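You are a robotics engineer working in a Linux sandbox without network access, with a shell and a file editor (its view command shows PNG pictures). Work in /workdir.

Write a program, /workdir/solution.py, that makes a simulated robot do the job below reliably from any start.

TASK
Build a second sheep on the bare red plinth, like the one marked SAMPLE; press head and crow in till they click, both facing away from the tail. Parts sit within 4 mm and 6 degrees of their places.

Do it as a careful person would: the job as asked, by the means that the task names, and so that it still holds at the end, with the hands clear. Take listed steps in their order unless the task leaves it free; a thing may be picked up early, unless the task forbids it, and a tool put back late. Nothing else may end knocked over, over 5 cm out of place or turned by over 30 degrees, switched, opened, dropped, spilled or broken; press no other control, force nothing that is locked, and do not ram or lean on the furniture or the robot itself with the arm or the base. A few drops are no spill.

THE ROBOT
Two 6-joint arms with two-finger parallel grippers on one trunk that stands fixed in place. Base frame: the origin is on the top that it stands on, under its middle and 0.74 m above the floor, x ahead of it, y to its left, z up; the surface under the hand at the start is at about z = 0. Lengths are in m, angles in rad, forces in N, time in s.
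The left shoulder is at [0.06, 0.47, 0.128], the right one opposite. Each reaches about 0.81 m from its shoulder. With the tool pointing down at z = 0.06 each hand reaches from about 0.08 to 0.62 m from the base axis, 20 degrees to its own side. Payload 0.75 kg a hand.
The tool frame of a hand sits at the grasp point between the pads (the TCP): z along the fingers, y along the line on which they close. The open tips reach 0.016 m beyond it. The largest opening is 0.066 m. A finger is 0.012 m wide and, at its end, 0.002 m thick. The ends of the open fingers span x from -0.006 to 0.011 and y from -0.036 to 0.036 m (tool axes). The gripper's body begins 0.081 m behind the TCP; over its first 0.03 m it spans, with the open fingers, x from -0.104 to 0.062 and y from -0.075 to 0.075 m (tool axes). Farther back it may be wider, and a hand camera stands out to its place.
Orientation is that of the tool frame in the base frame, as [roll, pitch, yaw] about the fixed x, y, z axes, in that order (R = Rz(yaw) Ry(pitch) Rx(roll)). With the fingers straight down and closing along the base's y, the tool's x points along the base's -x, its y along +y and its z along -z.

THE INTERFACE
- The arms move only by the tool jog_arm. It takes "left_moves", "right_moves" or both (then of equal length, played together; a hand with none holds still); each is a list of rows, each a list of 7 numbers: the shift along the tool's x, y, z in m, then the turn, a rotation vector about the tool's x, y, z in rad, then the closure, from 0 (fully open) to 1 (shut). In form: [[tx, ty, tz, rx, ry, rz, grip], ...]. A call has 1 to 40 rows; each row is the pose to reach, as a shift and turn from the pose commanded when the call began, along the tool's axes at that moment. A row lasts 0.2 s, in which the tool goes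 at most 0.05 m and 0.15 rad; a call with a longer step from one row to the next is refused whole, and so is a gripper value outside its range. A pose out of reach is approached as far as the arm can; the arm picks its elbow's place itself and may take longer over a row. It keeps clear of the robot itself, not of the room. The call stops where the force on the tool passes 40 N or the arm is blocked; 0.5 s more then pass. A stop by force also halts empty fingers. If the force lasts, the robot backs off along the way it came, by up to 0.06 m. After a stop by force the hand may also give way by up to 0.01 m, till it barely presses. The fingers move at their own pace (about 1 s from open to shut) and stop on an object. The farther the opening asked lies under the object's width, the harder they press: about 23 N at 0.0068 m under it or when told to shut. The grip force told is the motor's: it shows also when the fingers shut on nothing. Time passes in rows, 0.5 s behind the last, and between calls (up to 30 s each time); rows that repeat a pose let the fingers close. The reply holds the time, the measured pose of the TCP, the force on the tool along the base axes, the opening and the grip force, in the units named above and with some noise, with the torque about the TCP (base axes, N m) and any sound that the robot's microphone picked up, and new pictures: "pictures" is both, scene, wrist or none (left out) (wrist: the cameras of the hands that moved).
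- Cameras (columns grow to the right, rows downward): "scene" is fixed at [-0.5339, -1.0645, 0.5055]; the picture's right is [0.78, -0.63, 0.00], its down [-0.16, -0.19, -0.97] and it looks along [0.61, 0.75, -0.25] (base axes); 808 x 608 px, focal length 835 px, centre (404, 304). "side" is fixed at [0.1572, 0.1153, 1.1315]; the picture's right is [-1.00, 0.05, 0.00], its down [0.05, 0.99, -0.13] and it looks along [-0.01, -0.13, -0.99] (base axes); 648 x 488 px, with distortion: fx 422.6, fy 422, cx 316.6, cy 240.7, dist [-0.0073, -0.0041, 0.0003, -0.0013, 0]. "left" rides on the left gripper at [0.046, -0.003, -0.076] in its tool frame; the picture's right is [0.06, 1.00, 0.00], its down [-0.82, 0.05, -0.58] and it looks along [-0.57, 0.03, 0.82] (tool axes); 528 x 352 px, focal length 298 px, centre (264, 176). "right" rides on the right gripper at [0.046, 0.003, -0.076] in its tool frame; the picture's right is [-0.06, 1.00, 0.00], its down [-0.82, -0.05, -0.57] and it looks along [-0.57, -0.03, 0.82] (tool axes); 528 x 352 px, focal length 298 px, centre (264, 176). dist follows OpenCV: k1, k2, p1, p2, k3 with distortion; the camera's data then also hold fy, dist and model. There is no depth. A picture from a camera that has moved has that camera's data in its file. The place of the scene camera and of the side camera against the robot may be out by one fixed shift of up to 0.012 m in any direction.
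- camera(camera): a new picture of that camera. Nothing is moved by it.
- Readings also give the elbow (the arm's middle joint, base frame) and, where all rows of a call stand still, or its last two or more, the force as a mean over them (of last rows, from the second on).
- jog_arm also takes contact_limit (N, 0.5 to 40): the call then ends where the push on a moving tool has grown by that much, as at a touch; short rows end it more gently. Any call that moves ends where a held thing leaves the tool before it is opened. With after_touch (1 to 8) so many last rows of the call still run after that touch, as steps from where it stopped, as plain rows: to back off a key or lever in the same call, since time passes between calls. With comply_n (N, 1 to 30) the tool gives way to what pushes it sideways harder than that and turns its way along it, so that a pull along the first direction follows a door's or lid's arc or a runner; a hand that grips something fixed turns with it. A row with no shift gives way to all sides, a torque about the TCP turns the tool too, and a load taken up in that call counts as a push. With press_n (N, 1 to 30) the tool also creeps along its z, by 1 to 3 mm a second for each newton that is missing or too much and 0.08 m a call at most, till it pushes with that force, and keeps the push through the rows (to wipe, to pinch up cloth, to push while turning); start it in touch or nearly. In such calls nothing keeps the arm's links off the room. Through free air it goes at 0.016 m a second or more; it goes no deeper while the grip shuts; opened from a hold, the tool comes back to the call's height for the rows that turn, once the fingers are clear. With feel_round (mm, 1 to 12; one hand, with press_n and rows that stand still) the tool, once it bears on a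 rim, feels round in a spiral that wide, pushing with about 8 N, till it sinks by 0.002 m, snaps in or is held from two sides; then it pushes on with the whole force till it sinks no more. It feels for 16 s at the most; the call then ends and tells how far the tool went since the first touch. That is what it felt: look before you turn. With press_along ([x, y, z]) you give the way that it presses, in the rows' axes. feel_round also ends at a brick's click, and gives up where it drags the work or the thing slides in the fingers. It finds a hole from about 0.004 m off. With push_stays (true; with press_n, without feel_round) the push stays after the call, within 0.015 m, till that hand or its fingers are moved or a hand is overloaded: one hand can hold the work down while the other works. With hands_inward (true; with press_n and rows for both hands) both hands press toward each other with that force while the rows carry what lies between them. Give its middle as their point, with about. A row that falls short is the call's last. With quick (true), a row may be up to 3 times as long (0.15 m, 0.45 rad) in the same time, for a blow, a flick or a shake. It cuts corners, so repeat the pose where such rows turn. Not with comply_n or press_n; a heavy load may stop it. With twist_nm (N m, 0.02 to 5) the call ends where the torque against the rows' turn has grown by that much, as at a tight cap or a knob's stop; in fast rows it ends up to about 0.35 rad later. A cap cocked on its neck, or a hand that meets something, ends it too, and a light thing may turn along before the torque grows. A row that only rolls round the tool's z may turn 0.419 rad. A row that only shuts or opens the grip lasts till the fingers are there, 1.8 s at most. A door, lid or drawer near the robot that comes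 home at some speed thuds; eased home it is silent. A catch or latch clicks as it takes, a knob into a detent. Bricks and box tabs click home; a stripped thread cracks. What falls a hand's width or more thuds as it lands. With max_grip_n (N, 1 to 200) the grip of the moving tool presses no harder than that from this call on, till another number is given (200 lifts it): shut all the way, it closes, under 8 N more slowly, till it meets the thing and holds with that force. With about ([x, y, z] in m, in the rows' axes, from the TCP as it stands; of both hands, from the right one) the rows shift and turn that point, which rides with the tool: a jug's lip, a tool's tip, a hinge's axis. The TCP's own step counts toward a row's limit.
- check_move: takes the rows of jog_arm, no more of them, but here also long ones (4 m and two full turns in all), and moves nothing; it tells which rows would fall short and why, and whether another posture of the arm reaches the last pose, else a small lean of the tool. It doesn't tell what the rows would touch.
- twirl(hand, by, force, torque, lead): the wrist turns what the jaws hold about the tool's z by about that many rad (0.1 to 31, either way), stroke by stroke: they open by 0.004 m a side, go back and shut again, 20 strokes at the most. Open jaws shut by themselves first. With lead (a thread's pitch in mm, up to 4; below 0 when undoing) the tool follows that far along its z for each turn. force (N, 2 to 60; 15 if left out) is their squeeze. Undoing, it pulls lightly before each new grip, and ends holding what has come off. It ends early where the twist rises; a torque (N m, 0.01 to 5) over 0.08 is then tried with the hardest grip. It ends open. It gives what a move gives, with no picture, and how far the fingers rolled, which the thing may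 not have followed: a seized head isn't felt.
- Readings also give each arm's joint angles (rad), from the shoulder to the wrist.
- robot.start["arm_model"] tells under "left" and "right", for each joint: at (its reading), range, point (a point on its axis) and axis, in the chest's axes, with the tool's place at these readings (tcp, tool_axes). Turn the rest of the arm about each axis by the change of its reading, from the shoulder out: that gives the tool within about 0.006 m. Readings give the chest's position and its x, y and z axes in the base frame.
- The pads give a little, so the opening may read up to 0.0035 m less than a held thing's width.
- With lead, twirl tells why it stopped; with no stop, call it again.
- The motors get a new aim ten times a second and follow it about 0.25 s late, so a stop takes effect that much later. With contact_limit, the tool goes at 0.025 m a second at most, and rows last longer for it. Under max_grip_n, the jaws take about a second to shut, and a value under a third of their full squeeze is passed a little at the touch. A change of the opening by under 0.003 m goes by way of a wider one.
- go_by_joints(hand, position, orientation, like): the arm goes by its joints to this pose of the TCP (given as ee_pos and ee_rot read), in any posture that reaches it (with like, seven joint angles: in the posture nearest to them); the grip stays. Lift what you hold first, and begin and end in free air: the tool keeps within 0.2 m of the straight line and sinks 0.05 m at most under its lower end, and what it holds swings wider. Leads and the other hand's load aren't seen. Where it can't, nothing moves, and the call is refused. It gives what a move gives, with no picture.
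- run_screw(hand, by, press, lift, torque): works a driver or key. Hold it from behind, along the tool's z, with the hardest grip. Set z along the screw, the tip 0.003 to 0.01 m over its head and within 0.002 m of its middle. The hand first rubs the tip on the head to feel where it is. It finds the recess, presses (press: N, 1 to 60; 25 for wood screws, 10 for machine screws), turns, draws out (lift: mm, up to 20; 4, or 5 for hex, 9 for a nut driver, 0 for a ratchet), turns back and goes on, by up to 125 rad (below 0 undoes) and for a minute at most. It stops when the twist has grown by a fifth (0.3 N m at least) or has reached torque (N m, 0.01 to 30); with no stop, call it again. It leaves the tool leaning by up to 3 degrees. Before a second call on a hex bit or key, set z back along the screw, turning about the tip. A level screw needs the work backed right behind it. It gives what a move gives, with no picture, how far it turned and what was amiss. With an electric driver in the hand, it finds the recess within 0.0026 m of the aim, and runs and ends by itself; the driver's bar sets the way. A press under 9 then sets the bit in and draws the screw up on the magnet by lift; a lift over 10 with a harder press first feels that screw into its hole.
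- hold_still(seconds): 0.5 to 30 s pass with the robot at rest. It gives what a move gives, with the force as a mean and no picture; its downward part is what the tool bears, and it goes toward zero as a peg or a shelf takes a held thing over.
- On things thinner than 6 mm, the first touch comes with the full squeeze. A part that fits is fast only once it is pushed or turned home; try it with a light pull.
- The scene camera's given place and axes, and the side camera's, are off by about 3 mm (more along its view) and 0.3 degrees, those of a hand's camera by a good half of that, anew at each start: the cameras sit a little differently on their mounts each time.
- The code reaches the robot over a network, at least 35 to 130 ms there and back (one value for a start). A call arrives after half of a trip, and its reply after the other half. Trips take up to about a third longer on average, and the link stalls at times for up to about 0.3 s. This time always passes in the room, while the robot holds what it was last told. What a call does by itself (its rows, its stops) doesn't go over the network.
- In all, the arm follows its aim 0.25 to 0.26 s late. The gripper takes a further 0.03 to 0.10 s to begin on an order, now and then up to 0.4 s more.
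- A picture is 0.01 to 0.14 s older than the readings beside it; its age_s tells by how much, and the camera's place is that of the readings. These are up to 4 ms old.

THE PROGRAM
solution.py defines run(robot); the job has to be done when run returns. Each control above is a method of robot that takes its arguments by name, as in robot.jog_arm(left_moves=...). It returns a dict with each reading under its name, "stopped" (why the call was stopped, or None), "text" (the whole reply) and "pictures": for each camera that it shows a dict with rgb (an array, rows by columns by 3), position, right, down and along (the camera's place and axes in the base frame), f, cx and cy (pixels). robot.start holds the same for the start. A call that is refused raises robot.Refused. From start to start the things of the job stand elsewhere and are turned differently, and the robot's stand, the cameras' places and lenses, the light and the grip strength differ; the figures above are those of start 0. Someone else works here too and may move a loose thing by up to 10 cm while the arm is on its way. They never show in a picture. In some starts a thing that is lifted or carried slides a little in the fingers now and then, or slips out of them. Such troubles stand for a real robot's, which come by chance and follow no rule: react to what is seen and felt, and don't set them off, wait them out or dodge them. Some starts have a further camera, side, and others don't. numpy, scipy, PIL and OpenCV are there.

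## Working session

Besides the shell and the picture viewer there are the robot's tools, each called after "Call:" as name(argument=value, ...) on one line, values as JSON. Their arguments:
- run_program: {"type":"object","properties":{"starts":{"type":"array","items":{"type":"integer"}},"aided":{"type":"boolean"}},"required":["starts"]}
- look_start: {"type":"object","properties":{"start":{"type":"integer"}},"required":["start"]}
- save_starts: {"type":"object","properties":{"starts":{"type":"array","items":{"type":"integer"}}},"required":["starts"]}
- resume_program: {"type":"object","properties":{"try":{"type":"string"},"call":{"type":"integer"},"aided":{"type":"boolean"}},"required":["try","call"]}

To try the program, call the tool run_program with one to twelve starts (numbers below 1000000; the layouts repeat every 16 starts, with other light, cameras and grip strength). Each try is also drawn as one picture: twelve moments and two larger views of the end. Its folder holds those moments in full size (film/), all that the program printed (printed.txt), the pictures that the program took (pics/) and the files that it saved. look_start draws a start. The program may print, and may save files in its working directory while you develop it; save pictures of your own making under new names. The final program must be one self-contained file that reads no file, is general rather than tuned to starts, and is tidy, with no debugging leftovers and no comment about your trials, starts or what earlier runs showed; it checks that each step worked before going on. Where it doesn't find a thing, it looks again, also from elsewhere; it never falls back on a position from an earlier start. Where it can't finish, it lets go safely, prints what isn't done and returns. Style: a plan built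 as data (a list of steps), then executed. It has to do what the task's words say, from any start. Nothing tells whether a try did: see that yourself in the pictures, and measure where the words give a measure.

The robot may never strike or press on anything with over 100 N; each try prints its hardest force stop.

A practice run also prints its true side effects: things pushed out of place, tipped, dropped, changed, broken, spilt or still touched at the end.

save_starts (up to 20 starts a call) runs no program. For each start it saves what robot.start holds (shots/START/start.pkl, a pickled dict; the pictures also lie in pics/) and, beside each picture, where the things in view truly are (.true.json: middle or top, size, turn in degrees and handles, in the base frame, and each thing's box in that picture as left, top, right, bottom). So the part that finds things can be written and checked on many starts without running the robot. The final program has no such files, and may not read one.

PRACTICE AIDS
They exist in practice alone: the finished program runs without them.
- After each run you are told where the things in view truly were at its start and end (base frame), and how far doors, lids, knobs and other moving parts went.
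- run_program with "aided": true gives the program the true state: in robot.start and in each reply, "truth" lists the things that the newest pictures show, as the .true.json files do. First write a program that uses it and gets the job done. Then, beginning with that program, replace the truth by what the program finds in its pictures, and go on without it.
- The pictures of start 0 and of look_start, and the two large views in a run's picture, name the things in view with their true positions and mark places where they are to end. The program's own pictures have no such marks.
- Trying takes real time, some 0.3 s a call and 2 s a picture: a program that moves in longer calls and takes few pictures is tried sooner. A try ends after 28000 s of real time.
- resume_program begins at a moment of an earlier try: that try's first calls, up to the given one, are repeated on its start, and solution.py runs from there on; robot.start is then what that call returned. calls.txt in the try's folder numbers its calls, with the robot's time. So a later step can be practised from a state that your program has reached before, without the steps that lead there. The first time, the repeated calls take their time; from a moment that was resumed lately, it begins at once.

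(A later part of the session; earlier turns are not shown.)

```bash
cd /workdir; cat src/e_arm.py src/j_plan.py src/h_grips.py
```

```text
# -------------------------------------------------------------------- arms

UPPER_ARM, FOREARM, HAND, CRANK = 0.3059, 0.3, 0.1997, 0.1959
JOINT_LOW = np.array([-2.9, -0.9, 0.3, -2.85, 0.3, -2.95])
JOINT_HIGH = np.array([2.9, 1.17, 2.75, 2.85, 2.13, 2.95])
DOWN = np.diag([-1.0, 1.0, -1.0])
RUN_UP = np.array([0.6, 1.2, 0.7, 0.6, 0.6, 0.6]) * DEG
WIDE = 66


def skeleton(hand, q):
    """Elbow, wrist and tool pose at the joint angles q."""
    elbow = SHOULDERS[hand] + (rz(q[0]) @ ry(q[1] + CRANK))[:, 2] * UPPER_ARM
    R = rz(q[0]) @ ry(q[1] + q[2])
    wrist = elbow + R[:, 2] * FOREARM
    R = R @ rz(q[3]) @ ry(q[4]) @ rz(q[5])
    return elbow, wrist, pose(R, wrist + R[:, 2] * HAND)


def joints_for(hand, T):
    """Joint angles for a tool pose; the elbow's is out of range where the pose is out of reach."""
    w = T[:3, 3] - HAND * T[:3, 2] - SHOULDERS[hand]
    bend = np.arccos(np.clip((w @ w - UPPER_ARM ** 2 - FOREARM ** 2) / (2 * UPPER_ARM * FOREARM), -1, 1))
    lean = np.arctan2(np.hypot(*w[:2]), w[2]) - np.arctan2(FOREARM * np.sin(bend), UPPER_ARM + FOREARM * np.cos(bend))
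    waist = np.arctan2(w[1], w[0])
    M = (rz(waist) @ ry(lean + bend)).T @ T[:3, :3]
    return np.array([waist, lean - CRANK, bend + CRANK, np.arctan2(M[1, 2], M[0, 2]),
                     np.arccos(np.clip(M[2, 2], -1, 1)), np.arctan2(M[2, 1], -M[2, 0])])


def joint_room(q):
    return np.minimum(q - JOINT_LOW, JOINT_HIGH - q).min()


def shoulder_load(q):
    """The torque of the arm's weight on the shoulder, in N m."""
    fore = q[1] + q[2]
    lean = np.cos(fore) * np.cos(q[3]) * np.sin(q[4]) + np.sin(fore) * np.cos(q[4])
    return 5.76 * np.sin(q[1] + CRANK) + 3.62 * np.sin(fore) + 0.69 * lean


def trailing(q, way):
    """How far each joint rests from its command after turning one way or the other."""
    load = shoulder_load(q)
    return DEG * np.where(way > 0, [-0.2, 0.08 * load - 0.2, 0, -0.22, -0.3, -0.2],
                          [0.2, 0.29 * load + 0.6, 1, 0.21, 0.22, 0.24])


class Arm:
    """One arm. Poses are true ones: the readings put right by the calibration in errors."""

    def __init__(self, robot, hand):
        self.robot, self.hand = robot, hand
        self.errors, self.clicks = np.zeros(7), 0
        self.read(robot.start)
        self.command, self.aim, self.way, self.trim = self.q, self.q, np.zeros(6), np.zeros((2, 6))
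        self.synced, self.grip, self.reluctance = False, 0.0, 0.0 if hand == "left" else 0.3
        picture = robot.start["pictures"][hand]
        camera = pose(np.column_stack([picture[k] for k in ("right", "down", "along")]), picture["position"])
        self.mount = inv(self.reading) @ pose(turn(rotvec(camera[:3, :3])), camera[:3, 3])
        self.nominal_mount, self.mount_support = self.mount, 0.3
        self.grey, self.load, self.held_by = None, None, None

    def read(self, reply):
        self.reply = reply
        R = Rotation.from_euler("xyz", reply[self.hand + "_ee_rot"]).as_matrix()
        self.reading = pose(R, reply[self.hand + "_ee_pos"])
        self.q = joints_for(self.hand, self.reading)
        self.gap = reply[self.hand + "_finger_gap"] / MM
        self.force = np.array(reply[self.hand + "_contact_force"])
        self.clicks += bool(re.search(r"heard:.*(snap|click)", reply["text"]))

    def tool_at(self, q, errors=None):
        return skeleton(self.hand, q + self.offsets(q, errors))[2]

    def offsets(self, q, errors=None):
        errors = self.errors if errors is None else errors
        return errors[:6] + np.array([0, errors[6] * (shoulder_load(q) - 6), 0, 0, 0, 0])

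    @property
    def tool(self):
        return self.tool_at(self.q)

    def joints(self, T):
        q = joints_for(self.hand, T)
        return q - self.offsets(q)

    def slack(self):
        """Aim at the present posture; gives the command at which no joint pushes either way."""
        self.aim, self.way = self.q, np.zeros(6)
        return self.q - (trailing(self.q, np.ones(6)) + trailing(self.q, -np.ones(6))) / 2

    def relax(self):
        self.send(self.in_rows(self.command, self.slack(), 0.012))

    def sync(self):
        """Make the commanded pose a known one; the arm must be in free air."""
        self.command = self.slack()
        T = skeleton(self.hand, self.command)[2]
        self.call("go_by_joints", hand=self.hand, position=T[:3, 3].tolist(),
                  orientation=Rotation.from_matrix(T[:3, :3]).as_euler("xyz").tolist(),
                  like=list(self.reply[self.hand + "_joint angles"]))
        self.synced = True

    def call(self, control, **arguments):
        try:
            self.read(getattr(self.robot, control)(**arguments))
        except self.robot.Refused as refusal:
            raise Setback(f"the {self.hand} arm refused a move: {refusal}") from refusal
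        if self.reply["stopped"]:
            self.command, self.aim, self.way, self.synced = self.q, self.q, np.zeros(6), False
            raise Setback(f"the {self.hand} arm was stopped: {self.reply['stopped']}")

    def send(self, commands, **options):
        """Play joint commands as rows."""
        for first in range(0, len(commands), 40):
            batch, origin = commands[first:first + 40], skeleton(self.hand, self.command)[2]
            steps = [between(origin, skeleton(self.hand, q)[2]) for q in batch]
            rows = [[*v[3:].tolist(), *v[:3].tolist(), self.grip] for v in steps]
            self.call("jog_arm", **{self.hand + "_moves": rows}, pictures="none", **options)
            self.command = batch[-1]

    def follow(self, route, pace=0.04):
        """Take the joints through the route, commanding each ahead by as much as it trails."""
        commands, aim, way = [self.command], self.aim, self.way
        for goal in route:
            step = goal - aim
            turning = (np.sign(step) != way) & ((np.abs(step) > 0.08 * DEG) | (way == 0))
            way = np.where(turning, np.where(step > 0, 1, -1), way)
            ahead = np.where(way > 0, *self.trim)
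            if turning[:3].any() and pace < 0.03:
                commands += self.in_rows(commands[-1], aim - trailing(aim, way) - ahead, 0.04)
            aim = np.where(step * way > 0, goal, aim)
            commands += self.in_rows(commands[-1], aim - trailing(aim, way) - ahead, pace)
        self.send(commands[1:])
        self.aim, self.way = aim, way

    def in_rows(self, a, b, pace):
        for n in itertools.count(1):
            marks = np.linspace(a, b, n + 1)
            poses = [skeleton(self.hand, q)[2] for q in marks]
            steps = np.array([between(A, B) for A, B in zip(poses, poses[1:])])
            if norm(steps[:, 3:]).max() < pace and norm(steps[:, :3]).max() < 0.14 and np.abs(b - a).max() < 0.25 * n:
                return list(marks[1:])

    def line(self, A, B, spacing=0.01):
        """Joint angles along the straight way from pose A to pose B."""
        v = between(A, B)
        n = int(max(norm(v[3:]) / spacing, norm(v[:3]) / 0.08)) + 1
        return [self.joints(nudge(A, v * k / n)) for k in range(1, n + 1)]

    @property
    def target(self):
        return self.tool_at(self.aim)

    def slide(self, T, pace=0.012):
        self.follow(self.line(self.target, T), pace)

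    def arrive(self, T, back, point=PAD, within=0.7 * MM, tries=6):
        """Reach T from the direction back, so that a point on the tool is on that line.

        Joints stick on small steps, so every one of them gets a run-up.
        """
        goal = self.joints(T)
        lead = self.joints(shift(*back * 0.008) @ T) - goal
        lead = np.where(lead < 0, -1, 1) * np.maximum(np.abs(lead), RUN_UP)
        for attempt in range(tries):
            self.follow([goal + lead * share for share in (1, 0.65, 0.35, 0.15, 0.05, 0)], 0.025)
            miss = apply(self.tool, point) - apply(T, point)
            slack = 1 + 0.2 * attempt
            if norm(np.cross(miss, back)) < within * slack and abs(miss @ back) < 3 * within * slack:
                break
            error = (self.q - goal).clip(-0.6 * DEG, 0.6 * DEG)
            self.trim += np.array([lead < 0, lead > 0]) * error / (1.3 + 0.5 * attempt)
        return miss

    @property
    def holds(self):
        return self.gap > self.held_by.width * 0.6 - 1.5

    def open(self, gap=WIDE):
        self.set_grip(1 - gap / WIDE)

    def set_grip(self, grip, **options):
        self.grip = float(np.clip(grip, 0, 1))
        self.send([self.command], **options)

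    def snap(self):
        view = View(self.robot.camera(camera=self.hand)["pictures"][self.hand], self.tool @ self.mount, self.grey)
        view.arm, view.q, view.gap = self, self.q, round(self.gap, 1)
        return view

    def mask(self, view, solids, border):
        view.free[:] = 1
        for solid in solids:
            view.paint(view.free, solid, inv(self.mount), 0)
        view.free = cv2.erode(view.free, np.ones((border, border), np.uint8))

    def mask_fingers(self, view):
        self.mask(view, fingers(view.gap).solids + knuckles(view.gap).solids, 5)

    def fit_mount(self, view):
        """Find where the camera sits from the outline of the fingers."""
        self.mask(view, knuckles(view.gap).solids, 31)
        still, view.T, view.doubt = view.T, np.eye(4), spread(0.001, 0.01)
        fits = [fit_pose(fingers(view.gap), inv(self.nominal_mount), [view], spread(0.17, 1.7),
                         (8, 6, 4, 3, 2, 2), first=inv(shift(x * MM, y * MM) @ self.nominal_mount))
                for x in (0, -2.5, 2.5) for y in (0, -2.5, 2.5)]
        best = max(fits, key=lambda fit: fit.support)
        if best.support > self.mount_support:
            self.mount, self.mount_support = inv(best.T), best.support
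        view.T = still


# -------------------------------------------------------------------- plan

@dataclass(frozen=True)
class Step:
    """A step is worked on till it is done; one that isn't needed is passed over after its attempts."""
    text: str
    act: object
    done: object
    attempts: int = 10
    needed: bool = True


def plan_for(builder):
    world = builder.world

    def steps_for(part, name):
        yield Step(f"put {name} in place", lambda: builder.fit(part), lambda: part.on is part.host)
        if part.name in SOCKETS:
            yield Step(f"turn {name} away from the tail", lambda: builder.face(part), lambda: faces_ahead(part))
        yield Step(f"press {name} home", lambda: builder.press(part), lambda: part.home)

    def ready_step(part):
        return Step(f"lay the {part.name} ready", lambda: builder.lay_ready(part), lambda: part in builder.ready, 4, False)

    names = ["leg 1", "leg 2", "leg 3", "leg 4", "the body", "the head", "the crow"]
    return [Step("lift the arms", builder.lift_arms, lambda: builder.lifted),
            Step("find the things", builder.survey, lambda: all(t.T is not None or t.rests for t in world.loose)),
            ready_step(world.head),
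            ready_step(world.crow),
            *[step for part, name in zip(world.parts, names) for step in steps_for(part, name)],
            Step("clear the hands", builder.clear_hands, lambda: builder.clear)]


def execute(builder, plan):
    """Work on the first step that isn't done, till all are done or a needed one has used up its attempts."""
    tried, upset = Counter(), False
    while step := next((s for s in plan if not s.done() and (s.needed or tried[s] < s.attempts)), None):
        tried[step] += 1
        if tried[step] > step.attempts:
            builder.give_up()
            print("Not done:", "; ".join(s.text for s in plan[plan.index(step):-1] or [step]))
            return
        try:
            if upset:
                builder.recover()
                tried[step] -= 1
            else:
                step.act()
            upset = False
        except Setback as setback:
            print(f"{step.text}: {setback}")
            upset = True
    print("The second sheep is built.")


def run(robot):
    builder = Builder(robot)
    execute(builder, plan_for(builder))


# ------------------------------------------------------------------- grips

@dataclass
class Grip:
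    """The tool's pose in a thing's frame; the thing's width there and the opening to come with, in mm."""
    T: np.ndarray
    width: float
    opening: float
    cost: float = 0.0


def pinch(centre, R):
    """The tool pose with the pads on a centre, given in mm, pointing down the z axis of R."""
    return pose(R @ DOWN, np.array(centre) * MM - R @ DOWN @ PAD)


def round_grips(T, frame, width, slopes, cost=0.0):
    """Grips across the z axis of a frame on a thing at T; the slope is the tool's from that axis.

    With a slope over 0 the camera is on the side to which the axis points.
    """
    up = (T @ frame)[2, :3]
    level = np.arctan2(up[1], up[0])
    sides = np.arange(24) * 15 if abs(up[2]) > 0.85 else np.add.outer((0, 180), (-24, -12, 0, 12, 24)).ravel()
    for side, slope in itertools.product(sides, slopes):
        R = rz(level + side * DEG) @ ry(slope * DEG)
        if up @ R[:, 2] > 0.3:
            for play, shallow, extra in ((14, 1.5, 0), (9, 1.5, 0.2), (9, 3.5, 0.6)):
                yield Grip(frame @ pinch(shallow * R[:, 2], R), width, width + play, cost + extra)


def top_grips(centre, width, opening, slopes=(0, 10, -10, 20, -20), axes=np.eye(3)):
    """Grips from above that close along a thing's y axis."""
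    for side, slope in itertools.product((0, np.pi), slopes):
        yield Grip(pinch(centre, axes @ rz(side) @ ry(slope * DEG)), width, opening, abs(slope) / 30)


def fitting_grips(name, T):
    """Grips on a part at T that leave it free to go into its place."""
    if name == "body":
        for x in (0, 8, -8):
            yield from (replace(g, cost=g.cost + abs(x) / 20) for g in top_grips((x, 0, 35), 57, WIDE))
            for side in (-1, 1):
                yield from top_grips((x, side * 4, 30), 60, WIDE, axes=rx(-side * np.pi / 2))
    elif name == "leg":
        for slope in (0, -15, -30, -45, -60, -75, 60, 75):
            yield from round_grips(T, shift(z=66 * MM), 10, [slope], abs(slope) / 40)
    else:
        for height in {"head": (8, 10), "crow": (2, 3.5)}[name]:
            yield from round_grips(T, shift(z=height * MM), {"head": 22, "crow": 16}[name], range(0, 91, 5))


def turning_grips(name):
    return top_grips((14, 0, 28), 25.5, 40) if name == "head" else top_grips((-1, 0, 27), 18, 34)


def carrying_grips(name, T):
    """Grips that only serve to move a part at T."""
    if name == "body":
        yield from fitting_grips(name, T)
        return
    waists = {"leg": [((0, 0, z), 0, 10, abs(z - 40) / 50) for z in (14, 40, 66)],
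              "head": [((0, 0, 9), 0, 22, 0), ((14, 0, 27.4), 107.5, 26.5, 0.1), ((0, 0, -8), 0, 8, 0.4)],
              "crow": [((0, 0, 2), 0, 16, 0), ((-14, 0, 21.2), 68.3, 20.5, 0.2), ((-37, 0, 14.8), 67.1, 8, 0.4),
                       ((0, 0, -8), 0, 8, 0.4), ((16, 0, 39.8), 50, 17, 0.6)]}
    for centre, pitch, width, cost in waists[name]:
        yield from round_grips(T, pose(ry(pitch * DEG), np.array(centre) * MM), width, range(-170, 181, 10), cost)


def centred(T, grip):
    """Where a thing at T in the tool's frame gets to as the fingers shut on it."""
    G = T @ grip.T
    centre = apply(G, PAD)
    axis = np.cross(G[:3, 1], (0, 1, 0))
    return shift(centre[0], 0, centre[2]) @ pose(turn(axis)) @ shift(*-centre) @ T


# ---------------------------------------------------------------- choosing

STANDOFF = 0.045


def effort(arm, q):
    """The cost of a posture: more near the joints' ends and far from the present one."""
    return 3 * max(0.0, 0.3 - joint_room(q)) + 0.03 * np.abs(q - arm.q).sum() if joint_room(q) > 0.05 else np.inf


def crowding(space, poses, enough=1 * MM):
    """The cost of passing some tool poses, each with its opening: more where there is little room."""
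    room = 8 * MM
    for T, gap in poses:
        room = min(room, space.reaches(T, gap, 8 * MM))
        if room < enough:
            return np.inf
    return 2 * MM / max(room, 0.7 * MM) - 0.25


def way_in(T, grip):
    """The tool poses and openings on the way to a grip at T, and up from it."""
    return [(T, grip.width + 5), (T, grip.opening), (T @ shift(z=-0.012), grip.opening),
            (T @ shift(z=-0.025), grip.opening), (T @ shift(z=-STANDOFF), WIDE), (shift(z=0.04) @ T, grip.opening)]


def floor_under(thing):
    """The bench's height as it is seen at a thing that lies on it."""
    return thing.bottom if abs(thing.bottom) < 5 * MM else 0.0


def best_goal(world, arm, thing, grip, held, goals, enough=1 * MM):
    """The cost and pose of the best of the goals for a thing that lies at held in the tool."""
    space, best = Space(world, arm, [thing]), (np.inf, None)
    options = [(cost + effort(arm, arm.joints(goal @ inv(held))), goal) for goal, cost in goals]
    for cost, goal in sorted(options, key=lambda option: option[0]):
        if cost >= best[0]:
            break
        T = goal @ inv(held)
        poses = [T, shift(z=0.02) @ T, shift(z=0.045) @ T, shift(z=0.09) @ T, T @ shift(z=-0.02), T @ shift(z=-STANDOFF)]
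        cost += crowding(space, [(P, grip.opening) for P in poses], enough)
        if cost < best[0] and space.thing_clearance(thing.shape, shift(z=0.022) @ goal, 3 * MM) > 0:
            best = cost, goal
    return best


def best_grip(world, thing, grips, goals, enough=1 * MM):
    """The cost, arm and grip with which a thing is best taken to one of the goals."""
    spaces = {arm: Space(world, arm, floor=floor_under(thing)) for arm in world.arms}
    outlook = min((cost for _, cost in goals), default=0) + 0.5
    queue = sorted((grip.cost + arm.reluctance + effort(arm, arm.joints(thing.pose @ grip.T)) + outlook, k, 0, arm, grip)
                   for k, (grip, arm) in enumerate(itertools.product(grips, world.arms)))
    while queue and queue[0][0] < np.inf:
        cost, k, stage, arm, grip = heapq.heappop(queue)
        if stage == 0:
            cost += crowding(spaces[arm], way_in(thing.pose @ grip.T, grip), enough)
        elif stage == 1:
            cost += best_goal(world, arm, thing, grip, inv(grip.T), goals)[0] - outlook
        else:
            return cost, arm, grip
        heapq.heappush(queue, (cost, k, stage + 1, arm, grip))
    return np.inf, None, None


def free_spots(world, thing):
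    """Goals on the bench at which a part lies in the open, within the left arm's reach."""
    with world.foreseeing(thing):
        space, spots = Space(world, world.arms[0], [thing], floor=-1), []
    for x, y in itertools.product(np.arange(0.12, 0.56, 0.025), np.arange(-0.16, 0.42, 0.025)):
        near, high = (space.balls_clearance(np.array([[x, y, z]]), np.zeros(1), 0.13) for z in (0.01, 0.14))
        reach = norm(np.array([x, y]) - SHOULDERS["left"][:2])
        if near > thing.shape.radius + 0.005 and reach > 0.24 and norm(thing.middle[:2] - (x, y)) > 0.03:
            spots.append((15 * max(0, 0.08 - near) + 10 * (0.13 - high) + 8 * max(0, reach - 0.52), x, y))
    chosen = []
    for cost, x, y in sorted(spots):
        if all(np.hypot(x - a, y - b) > 0.07 for _, a, b in chosen):
            chosen.append((cost, x, y))
    goals = []
    for R, k in itertools.product(RESTS[thing.name][:1 if thing is world.body else 2], range(12)):
        R = rz(k * np.pi / 6) @ R
        middle, lift = R @ thing.shape.middle, 2 * MM - (thing.shape.points @ R[2]).min()
        goals += [(pose(R, (x - middle[0], y - middle[1], lift)), cost) for cost, x, y in chosen[:10]]
    return goals
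```

```bash
cd /workdir; cat src/f_world.py src/g_space.py
```

```text
# ------------------------------------------------------------- calibration

CAMERA_DOUBT = spread(0.15, np.array([0.6, 0.6, 1.2]))


class Calibration:
    """A Kalman filter for the joints' reading errors and the places of upright landmarks."""

    def __init__(self, arms, landmarks):
        self.slots = {arm: np.arange(7) + 7 * k for k, arm in enumerate(arms)}
        self.slots.update({thing: np.arange(3) + 7 * len(arms) + 3 * k for k, thing in enumerate(landmarks)})
        sigmas = [0.5, 0.8, 0.8, 2.5, 2.5, 2.5, 0.05] * len(arms)
        self.P = np.diag(np.r_[np.array(sigmas) * DEG, np.ones(3 * len(landmarks))] ** 2)
        self.x, self.placed = np.zeros(len(self.P)), set()

    def camera(self, view, x):
        return view.arm.tool_at(view.q, x[self.slots[view.arm]]) @ view.arm.mount

    def slopes(self, function, x, slots):
        J, base = np.zeros((6, len(x))), function(x)
        for k in slots:
            J[:, k] = between(base, function(x + 1e-5 * np.eye(len(x))[k])) / 1e-5
        return J

    def refresh(self, view):
        """Give a view the best present pose of its camera, and that pose's covariance."""
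        J = self.slopes(lambda x: self.camera(view, x), self.x, self.slots[view.arm])
        view.T, view.doubt = self.camera(view, self.x), CAMERA_DOUBT + J @ self.P @ J.T

    def learn(self, thing, sighting):
        view, mine = sighting.view, self.slots[thing]
        A = carry(sighting.T)
        K = np.linalg.inv(sighting.H + np.linalg.inv(A @ CAMERA_DOUBT @ A.T))
        H, g = sighting.H - sighting.H @ K @ sighting.H, sighting.g - sighting.H @ K @ sighting.g
        best = np.linalg.solve(H + 1e-2 * np.eye(6), g)

        def expected(x):
            return inv(self.camera(view, x)) @ pose(rz(x[mine[2]]), (*x[mine[:2]], 0))

        for moved in [False] * (thing in self.placed) + [True]:
            start, P = self.x.copy(), self.P.copy()
            if moved:
                T = view.T @ sighting.T
                start[mine], P[mine], P[:, mine] = (*T[:2, 3], heading(T)), 0, 0
                P[mine, mine] = 1
            x, prior = start, np.linalg.inv(P)
            for _ in range(3):
                J = self.slopes(expected, x, [*mine, *self.slots[view.arm]])
                miss = best - between(sighting.T, expected(x))
                x = x + np.linalg.solve(prior + J.T @ H @ J, prior @ (start - x) + J.T @ H @ miss)
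            miss = best - between(sighting.T, expected(x))
            if miss @ H @ miss + (x - start) @ prior @ (x - start) < 20:
                self.x, self.P = x, np.linalg.inv(prior + J.T @ H @ J)
                self.placed.add(thing)
                view.arm.errors = x[self.slots[view.arm]]
                self.refresh(view)
                return


# ------------------------------------------------------------------- world

@dataclass(eq=False)
class Thing:
    """T is in the base frame, or in that of the thing or arm that it is on.

    A thing with rests can lie in any way, most likely in one of those; the others stand upright.
    A part belongs at a seat on its host, and is home once it is known to be fast there.
    """
    name: str
    shape: Shape
    colour: str
    mark: str
    rests: tuple = ()
    symmetry: int = 1
    T: np.ndarray = None
    on: object = None
    host: object = None
    seat: np.ndarray = None
    home: bool = False
    sighting: Sighting = None
    lost: bool = False

    @property
    def pose(self):
        if self.on is None:
            return self.T
        return (self.on.tool if isinstance(self.on, Arm) else self.on.pose) @ self.T

    def put(self, T, on=None):
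        self.on, self.sighting, self.lost, self.home = on, None, False, False
        self.T = T if on is None else inv(on.tool if isinstance(on, Arm) else on.pose) @ T

    def fixed_to(self, other):
        return self is other or self.home and self.on.fixed_to(other)

    @property
    def misfit(self):
        """Its pose in the frame of its seat."""
        return inv(self.host.pose @ self.seat) @ self.pose

    @property
    def middle(self):
        return apply(self.pose, self.shape.middle)

    @property
    def bottom(self):
        return apply(self.pose, self.shape.points)[:, 2].min()


def lying(up):
    """An orientation in which the given axis of a thing points up."""
    up = unit(np.array(up, float))
    return turn(unit(np.cross(up, UP)) * angle(up, UP))


def around(centres, radius, inside=True):
    """A test for places: are they within a radius of one of the centres, or of none?"""
    return lambda places: inside == (norm(places[:, None, :2] - np.reshape(centres, (-1, 3))[:, :2]) < radius).any(1)


RESTS = {"head": tuple(lying((-0.382, side * 0.839, 0.388)) for side in (-1, 1)),
         "crow": tuple(lying((0.125, side * 0.991, 0.035)) for side in (-1, 1)),
         "leg": (rx(np.pi / 2),),
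         "body": tuple(rx(k * np.pi / 2) for k in range(4))}


class World:
    """What is known of the things on the bench."""

    def __init__(self, arms):
        self.rack = Thing("rack", RACK, "wood", "black", symmetry=4)
        self.block = Thing("block", BLOCK, "wood", "hole", symmetry=2)
        self.sample = Thing("sample", SAMPLE, "red", "black")
        self.plinth = Thing("plinth", PLINTH, "red", "hole", symmetry=2)
        self.lantern = Thing("lantern", LANTERN, "black", "black")
        self.body = Thing("body", BODY, "wool", "hole", host=self.plinth, seat=BODY_SEAT)
        self.head, self.crow = (Thing(name, shape, "black", "black", RESTS[name], host=self.body, seat=socket(name))
                                for name, shape in (("head", HEAD), ("crow", CROW)))
        self.legs = [Thing("leg", LEG, "black", "black", T=shift(x * MM, y * MM, RACK_FLOOR * MM), on=self.rack,
                           home=True, host=self.plinth, seat=leg_seat(k)) for k, (x, y) in enumerate(RACK_HOLES)]
        self.trunk = Thing("trunk", TRUNK, "other", "other", T=shift())
        self.fittings = Thing("fittings", FITTINGS, "other", "other")
        self.loose = [self.rack, self.sample, self.plinth, self.block, self.body, self.lantern, self.head, self.crow]
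        self.parts = [*self.legs, self.body, self.head, self.crow]
        self.arms, self.foreseen = arms, []
        self.calibration = Calibration(arms, [self.rack, self.sample, self.plinth, self.block])
        self.corner, self.rng = np.array([0.65, 0.55]), np.random.default_rng(0)

    @property
    def things(self):
        def known(thing):
            return thing.T is not None and (not isinstance(thing.on, Thing) or known(thing.on))
        return list(filter(known, [*self.loose, *self.legs, self.trunk, self.fittings, *self.foreseen]))

    def place(self, part):
        """The pose that a part has, or will have, in its seat."""
        host = part.host
        return (host.pose if host.host in (None, host.on) else self.place(host)) @ part.seat

    @contextlib.contextmanager
    def foreseeing(self, part):
        """Count on the parts that go in before a part, as if they were in their places already."""
        earlier = [other for other in self.parts[:self.parts.index(part)] if other.on is not other.host]
        self.foreseen = [replace(other, T=self.place(other), on=None) for other in earlier]
        try:
            yield
        finally:
            self.foreseen = []

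    def whole(self, thing):
        """The shape of a thing with all that is fixed to it."""
        fixed = [solid.moved(inv(thing.pose) @ part.pose if thing.T is not None else part.T)
                 for part in self.parts if part is not thing and part.fixed_to(thing) for solid in part.shape.solids]
        return Shape(thing.shape.solids + fixed) if fixed else thing.shape

    def others(self, thing, view):
        """The things that may hide a thing in a view."""
        return [(other.shape, other.pose) for other in self.things if not other.fixed_to(thing) and not other.lost
                and not (isinstance(other.on, Arm) and other.on is not view.arm)]

    def unclaimed(self, thing, view, colours, border):
        """The part of a view in which no other thing shows one of the colours."""
        taken = np.zeros_like(view.free)
        for shape, T in self.others(thing, view):
            for solid in shape.solids:
                if solid.colour in colours:
                    view.paint(taken, solid, inv(view.T) @ T, 1)
        return view.free * (1 - cv2.dilate(taken, np.ones((border, border), np.uint8)))

    def on_bench(self, places):
        return ((places[:, :2] > (0.03, -0.45)) & (places[:, :2] < self.corner + 0.03)).all(1)

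    def floor_at(self, places):
        """The height of the flat top under each place."""
        floor = np.zeros(len(places))
        for thing in (self.block, self.rack, self.plinth):
            if thing.T is not None:
                over = (np.abs(apply(inv(thing.pose), places)[:, :2]) < thing.shape.high[:2]).all(1)
                floor[over] = thing.shape.high[2]
        return floor

    def convincing(self, thing, fit, least):
        return fit.support > least and fit.matched() > (45 if thing.rests else 110) * least and (
            fit.share(thing.mark) > 0.8 * least)

    def accept(self, thing, fit):
        """Take a fit as the thing's place. What a new calibration shifts is shifted with it."""
        for sighting in fit.sightings:
            if thing in self.calibration.slots and sighting.matches.sum() > 40:
                self.calibration.learn(thing, sighting)
        last = fit.sightings[-1]
        while thing.home:
            thing, last = thing.on, replace(last, T=last.T @ inv(thing.T))
        thing.put(last.view.T @ last.T, thing.on)
        if thing.on is None:
            thing.sighting = last
        for other in self.loose + self.legs:
            if other.sighting:
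                self.calibration.refresh(other.sighting.view)
                other.T = other.sighting.view.T @ other.sighting.T
        if self.rack.T is not None:
            self.fittings.T = shift(*self.rack.T[:2, 3])
            self.corner = self.rack.T[:2, 3] + WALLS

    def in_sight(self, thing, view):
        """How many contour samples of a thing a view should show."""
        back = inv(view.T)
        others = [(shape, back @ P) for shape, P in self.others(thing, view)]
        return len(contour(self.whole(thing), back @ thing.pose, view, others).points)

    def prior(self, thing, T, degrees, millimetres):
        """A pose and its covariance, given how a thing can turn and slide on what bears it."""
        if isinstance(thing.on, Arm):
            A = carry(shift(*-PAD) @ thing.T)
            pinched = A @ spread(np.array([0.25, 1, 0.25]) * degrees, np.array([0.8, 0.4, 0.8])) @ A.T
            slide, spin = np.r_[0, 0, 0, T[2, :3] * millimetres * MM], np.r_[UP * degrees * DEG, 0, 0, 0]
            return T, pinched + np.outer(slide, slide) + np.outer(spin, spin)
        if thing.home or thing.on is None and not thing.rests:
            height = (inv(self.plinth.pose) @ T)[2, 3] if thing.home else 0
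            return upright(T, height), level_spread(T, (0.02, 0.02, degrees), (millimetres, millimetres, 0.1))
        if thing.on:
            misfit = inv(self.place(thing)) @ T
            T = self.place(thing) @ pose(rz(heading(misfit)), UP * misfit[2, 3])
            return T, level_spread(T, (1.5, 1.5, degrees), (0.7, 0.7, millimetres))
        return T, level_spread(T, (degrees / 2, degrees / 2, degrees), (millimetres, millimetres, millimetres / 2))

    def refit(self, thing, views, degrees=4, millimetres=8, T=None, starts=1):
        """Fit a thing near where it is thought to be; a poor fit is begun again from poses round about."""
        for view in views:
            self.calibration.refresh(view)
            if thing.on and not thing.home:
                view.doubt = spread(0.05, 0.3)
        T, doubt = self.prior(thing, thing.pose if T is None else T, degrees, millimetres)
        shape, others, best = self.whole(thing), self.others(thing, views[-1]), None
        for start in range(starts):
            first = nudge(T, np.linalg.cholesky(doubt) @ self.rng.normal(size=6) * 1.3) if start else T
            fit = fit_pose(shape, T, views, doubt, (12, 8, 6, 4, 3, 2, 2), others, first)
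            if best is None or fit.support > best.support + 0.02:
                best = fit
            if best.support > 0.78:
                break
        return best

    def search(self, thing, views, where=None, least=0.45):
        """The best fit of a thing in the views, at the places that pass the test where; None if none convinces."""
        masks = []
        for view in views:
            self.calibration.refresh(view)
            masks.append(self.unclaimed(thing, view, (thing.colour, "other"), 5))
            masks[-1][[0, -1]], masks[-1][:, [0, -1]] = 0, 0
        count = 6000 if thing.rests else 1500
        known = 0.0 if thing.T is None else heading(thing.T)
        orientations = turn((known + self.rng.uniform(-np.pi, np.pi, (count, 1)) / thing.symmetry) * UP)
        if thing.rests:
            tumbles = Rotation.random(count // 2, random_state=self.rng).as_matrix()
            orientations = orientations @ np.concatenate([self.rng.choice(thing.rests, count // 2), tumbles])

        def allowed(places):
            return self.on_bench(places) & (where(places) if where else True)

        guesses = [thing.pose] if thing.T is not None else []
        guesses += propose(self.whole(thing), thing.colour, views, masks, orientations, allowed,
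                           self.floor_at if thing.rests else None, self.rng)
        fits = [self.refit(thing, views, 24 if thing.rests else 10, 10, T) for T in guesses]
        fits = [fit for fit in fits if self.convincing(thing, fit, least) and allowed(fit.T[None, :3, 3])[0]]
        return max(fits, key=lambda fit: fit.merit, default=None)

    def notice(self, view):
        """Bring the upright things in a view up to date, and with them the calibration."""
        for thing in self.loose:
            self.calibration.refresh(view)
            if thing.T is None or thing.lost or thing.rests or thing.on or self.in_sight(thing, view) < 60:
                continue
            fit = self.refit(thing, [view])
            if fit.support < 0.65:
                fit = self.search(thing, [view], around([thing.middle], 0.13))
            if fit and fit.support > 0.55:
                self.accept(thing, fit)


# ------------------------------------------------------------- free space

MARGIN = 0.02


@functools.cache
def hand_balls(gap):
    """Balls that cover the hand, in the tool's frame: their centres and radii."""
    centres, radii = [], []
    for shape, spacing, radius in ((fingers(1), 0.0025, 0), (knuckles(1), 0.006, 0.002), (PALM, 0.012, 0.005)):
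        points = np.vstack([shape.skin(spacing)[0], shape.points])
        if shape is not PALM:
            points[:, 1] += np.sign(points[:, 1]) * (gap - 1) / 2 * MM
        centres.append(points)
        radii.append(np.full(len(points), float(radius)))
    return np.vstack(centres), np.concatenate(radii)


def link_balls(hand, q):
    """Balls that cover the arm from the crank of the upper arm to the hand."""
    elbow, wrist, T = skeleton(hand, q)
    crank = SHOULDERS[hand] + (rz(q[0]) @ ry(q[1]))[:, 2] * 0.3
    centres = np.vstack([crank, np.linspace(elbow, wrist, 9), wrist + 0.04 * T[:3, 2]])
    return centres, np.r_[0.035, 0.045, 0.03, 0.03, 0.03, 0.03, 0.04, 0.042, 0.045, 0.045, 0.045]


def arm_shape(arm):
    centres, radii = link_balls(arm.hand, arm.q)
    tool = apply(arm.tool, np.vstack([PALM.points, fingers(WIDE).points]))
    forearm = (centres[:, None] + radii[:, None, None] * sphere_points(30)).reshape(-1, 3)
    return Shape([Solid("other", points / MM) for points in (tool, forearm)])


class Space:
    """The room round one arm, with the spared things left out."""

    def __init__(self, world, arm, spared=(), floor=0.0):
        self.arm, self.corner, self.floor = arm, world.corner, floor
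        self.things = [t for t in world.things if t not in spared and t.on is not arm]
        found = [(thing.shape, thing.pose) for thing in self.things]
        found += [(arm_shape(other), shift()) for other in world.arms if other is not arm]
        self.obstacles = [(shape, inv(T)) for shape, T in found]
        self.middles = np.array([apply(T, shape.middle) for shape, T in found])
        self.radii = np.array([shape.radius for shape, _ in found])

    def balls_clearance(self, centres, radii, horizon):
        low, high = (centres - radii[:, None]).min(0), (centres + radii[:, None]).max(0)
        least = min(horizon, *(self.corner - high[:2]), low[2] - self.floor)
        for k in np.nonzero(norm(self.middles - self.middles.clip(low, high)) < self.radii + horizon)[0]:
            shape, back = self.obstacles[k]
            least = min(least, shape.clearance(apply(back, centres), radii, horizon))
        return least

    def thing_clearance(self, shape, T, horizon=MARGIN):
        points = shape.skin(shape.radius / 14)[0]
        return self.balls_clearance(apply(T, points), np.zeros(len(points)), horizon)

    def clearance(self, q, gap=None, horizon=MARGIN, laden=True):
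        """How far arm, hand and load are from everything, at the joint readings q."""
        q = q + self.arm.offsets(q)
        T, load = skeleton(self.arm.hand, q)[2], self.arm.load
        centres, radii = hand_balls(round(self.arm.gap if gap is None else gap))
        return min(self.balls_clearance(apply(T, centres), radii, horizon),
                   self.balls_clearance(*link_balls(self.arm.hand, q), horizon),
                   self.thing_clearance(load.shape, T @ load.T, horizon) if load and laden else horizon)

    def reaches(self, T, gap, horizon=MARGIN, laden=False):
        """The hand's clearance at a tool pose; negative also where that is out of reach."""
        q = self.arm.joints(T)
        return self.clearance(q, gap, horizon, laden) if joint_room(q) > 0.03 else -1

    def raised(self, q, height, back=0.0):
        """Joint angles with the tool drawn back and lifted to a height, as far as the joints allow."""
        T = self.arm.tool_at(q) @ shift(z=-back)
        T[2, 3] = max(T[2, 3], height)
        return self.arm.joints(T).clip(JOINT_LOW + 0.02, JOINT_HIGH - 0.02)

    def detours(self, a, b):
        yield []
        heights = [self.arm.tool_at(q)[2, 3] for q in (a, b)]
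        for rise in (0, 0.04, 0.09, 0.15, 0.22):
            top = max(heights) + rise
            middle = [self.raised((a + b) / 2, top)]
            yield middle
            for backs in ((0, 0), (0.06, 0), (0, 0.06), (0.06, 0.06)):
                first, last = ([self.raised(q, z + (top - z) * t, back) for t in (0.01 if back else 0.5, 1)]
                               for q, z, back in zip((a, b), heights, backs))
                yield first + last[::-1]
                yield first + middle + last[::-1]
        rng = np.random.default_rng(0)
        for attempt in range(200):
            size = (0.1 + attempt / 200) * np.array([0.5, 0.4, 0.4, 0.6, 0.6, 0.6])
            first, last = ([self.raised(q, z + rng.uniform(0, 0.05), rng.uniform(0, 0.08)),
                            self.raised(q + size * rng.normal(size=6), z + rng.uniform(0.05, 0.25))]
                           for q, z in zip((a, b), heights))
            yield first + last[::-1]

    def route(self, a, b):
        """Joint angles that lead from a to b with a margin, which tapers toward close ends."""
        if joint_room(b) < 0 or self.clearance(b) < 0:
            raise Setback(f"no room for the {self.arm.hand} arm")
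        ends = [(self.arm.tool_at(q)[:3, 3], self.clearance(q) - 2 * MM) for q in (a, b)]

        def clear(q, taper):
            place = self.arm.tool_at(q)[:3, 3]
            margins = [min(room + taper * norm(place - p), 5 * MM + 0.6 * taper * norm(place - p)) for p, room in ends]
            return self.clearance(q) >= min(0.9 * MARGIN, *margins)

        for taper, tries in ((0.2, 51), (0.05, 51), (0.1, None)):
            for vias in itertools.islice(self.detours(a, b), tries):
                marks = np.vstack([np.linspace(p, q, 2 + int(np.abs(q - p) @ [40, 40, 30, 15, 15, 8]))
                                   for p, q in zip([a, *vias], [*vias, b])])
                if all(clear(q, taper) for q in marks[np.argsort(np.arange(len(marks)) * 0.382 % 1)]):
                    return [q for q in vias for _ in range(2)] + [b]
        raise Setback(f"no free way for the {self.arm.hand} arm")

    def hidden(self, eye, points, spared):
        """The share of the points that the things, but for the spared ones, hide from an eye."""
        covered = np.zeros(len(points), bool)
        for thing, (shape, back) in itertools.zip_longest(self.things, self.obstacles):
            seen = apply(back, eye), apply(back, points)
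            for solid in () if thing in spared else shape.solids:
                covered |= solid.hides(*seen)
        return covered.mean()

    def viewpoint(self, points, distance, spared=(), apart_from=(), lowest=0.0):
        """The cost and joint angles of a clear view of the points, from a direction unlike the given ones."""
        arm, target, options = self.arm, points.mean(0), []
        ray = arm.mount[:3, :3] @ GAZE
        for azimuth, tilt, far in itertools.product(np.arange(24) * 15, range(-40, 31, 10), (1, 1.25)):
            R = rz(azimuth * DEG) @ ry(-tilt * DEG) @ DOWN
            T = pose(R, target - R @ (arm.mount[:3, 3] + far * distance * ray))
            q, line = arm.joints(T), R @ ray
            if joint_room(q) > 0.06 and T[2, 3] > lowest:
                likeness_of_views = sum(max(0, 0.7 - angle(line, other)) for other in apart_from)
                cost = 0.15 * np.abs(q - arm.q) @ [2, 2, 2, 1, 1, 0.7] + angle(line, -UP) ** 2 + far
                options.append((cost + 4 * likeness_of_views, q, apply(T, arm.mount[:3, 3])))
        best, best_cost = None, np.inf
        for cost, q, eye in sorted(options, key=lambda option: option[0]):
            if cost < best_cost and self.clearance(q) >= MARGIN:
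                cost += 4 * self.hidden(eye, points, spared)
                if cost < best_cost:
                    best, best_cost = q, cost
        return best_cost, best
```

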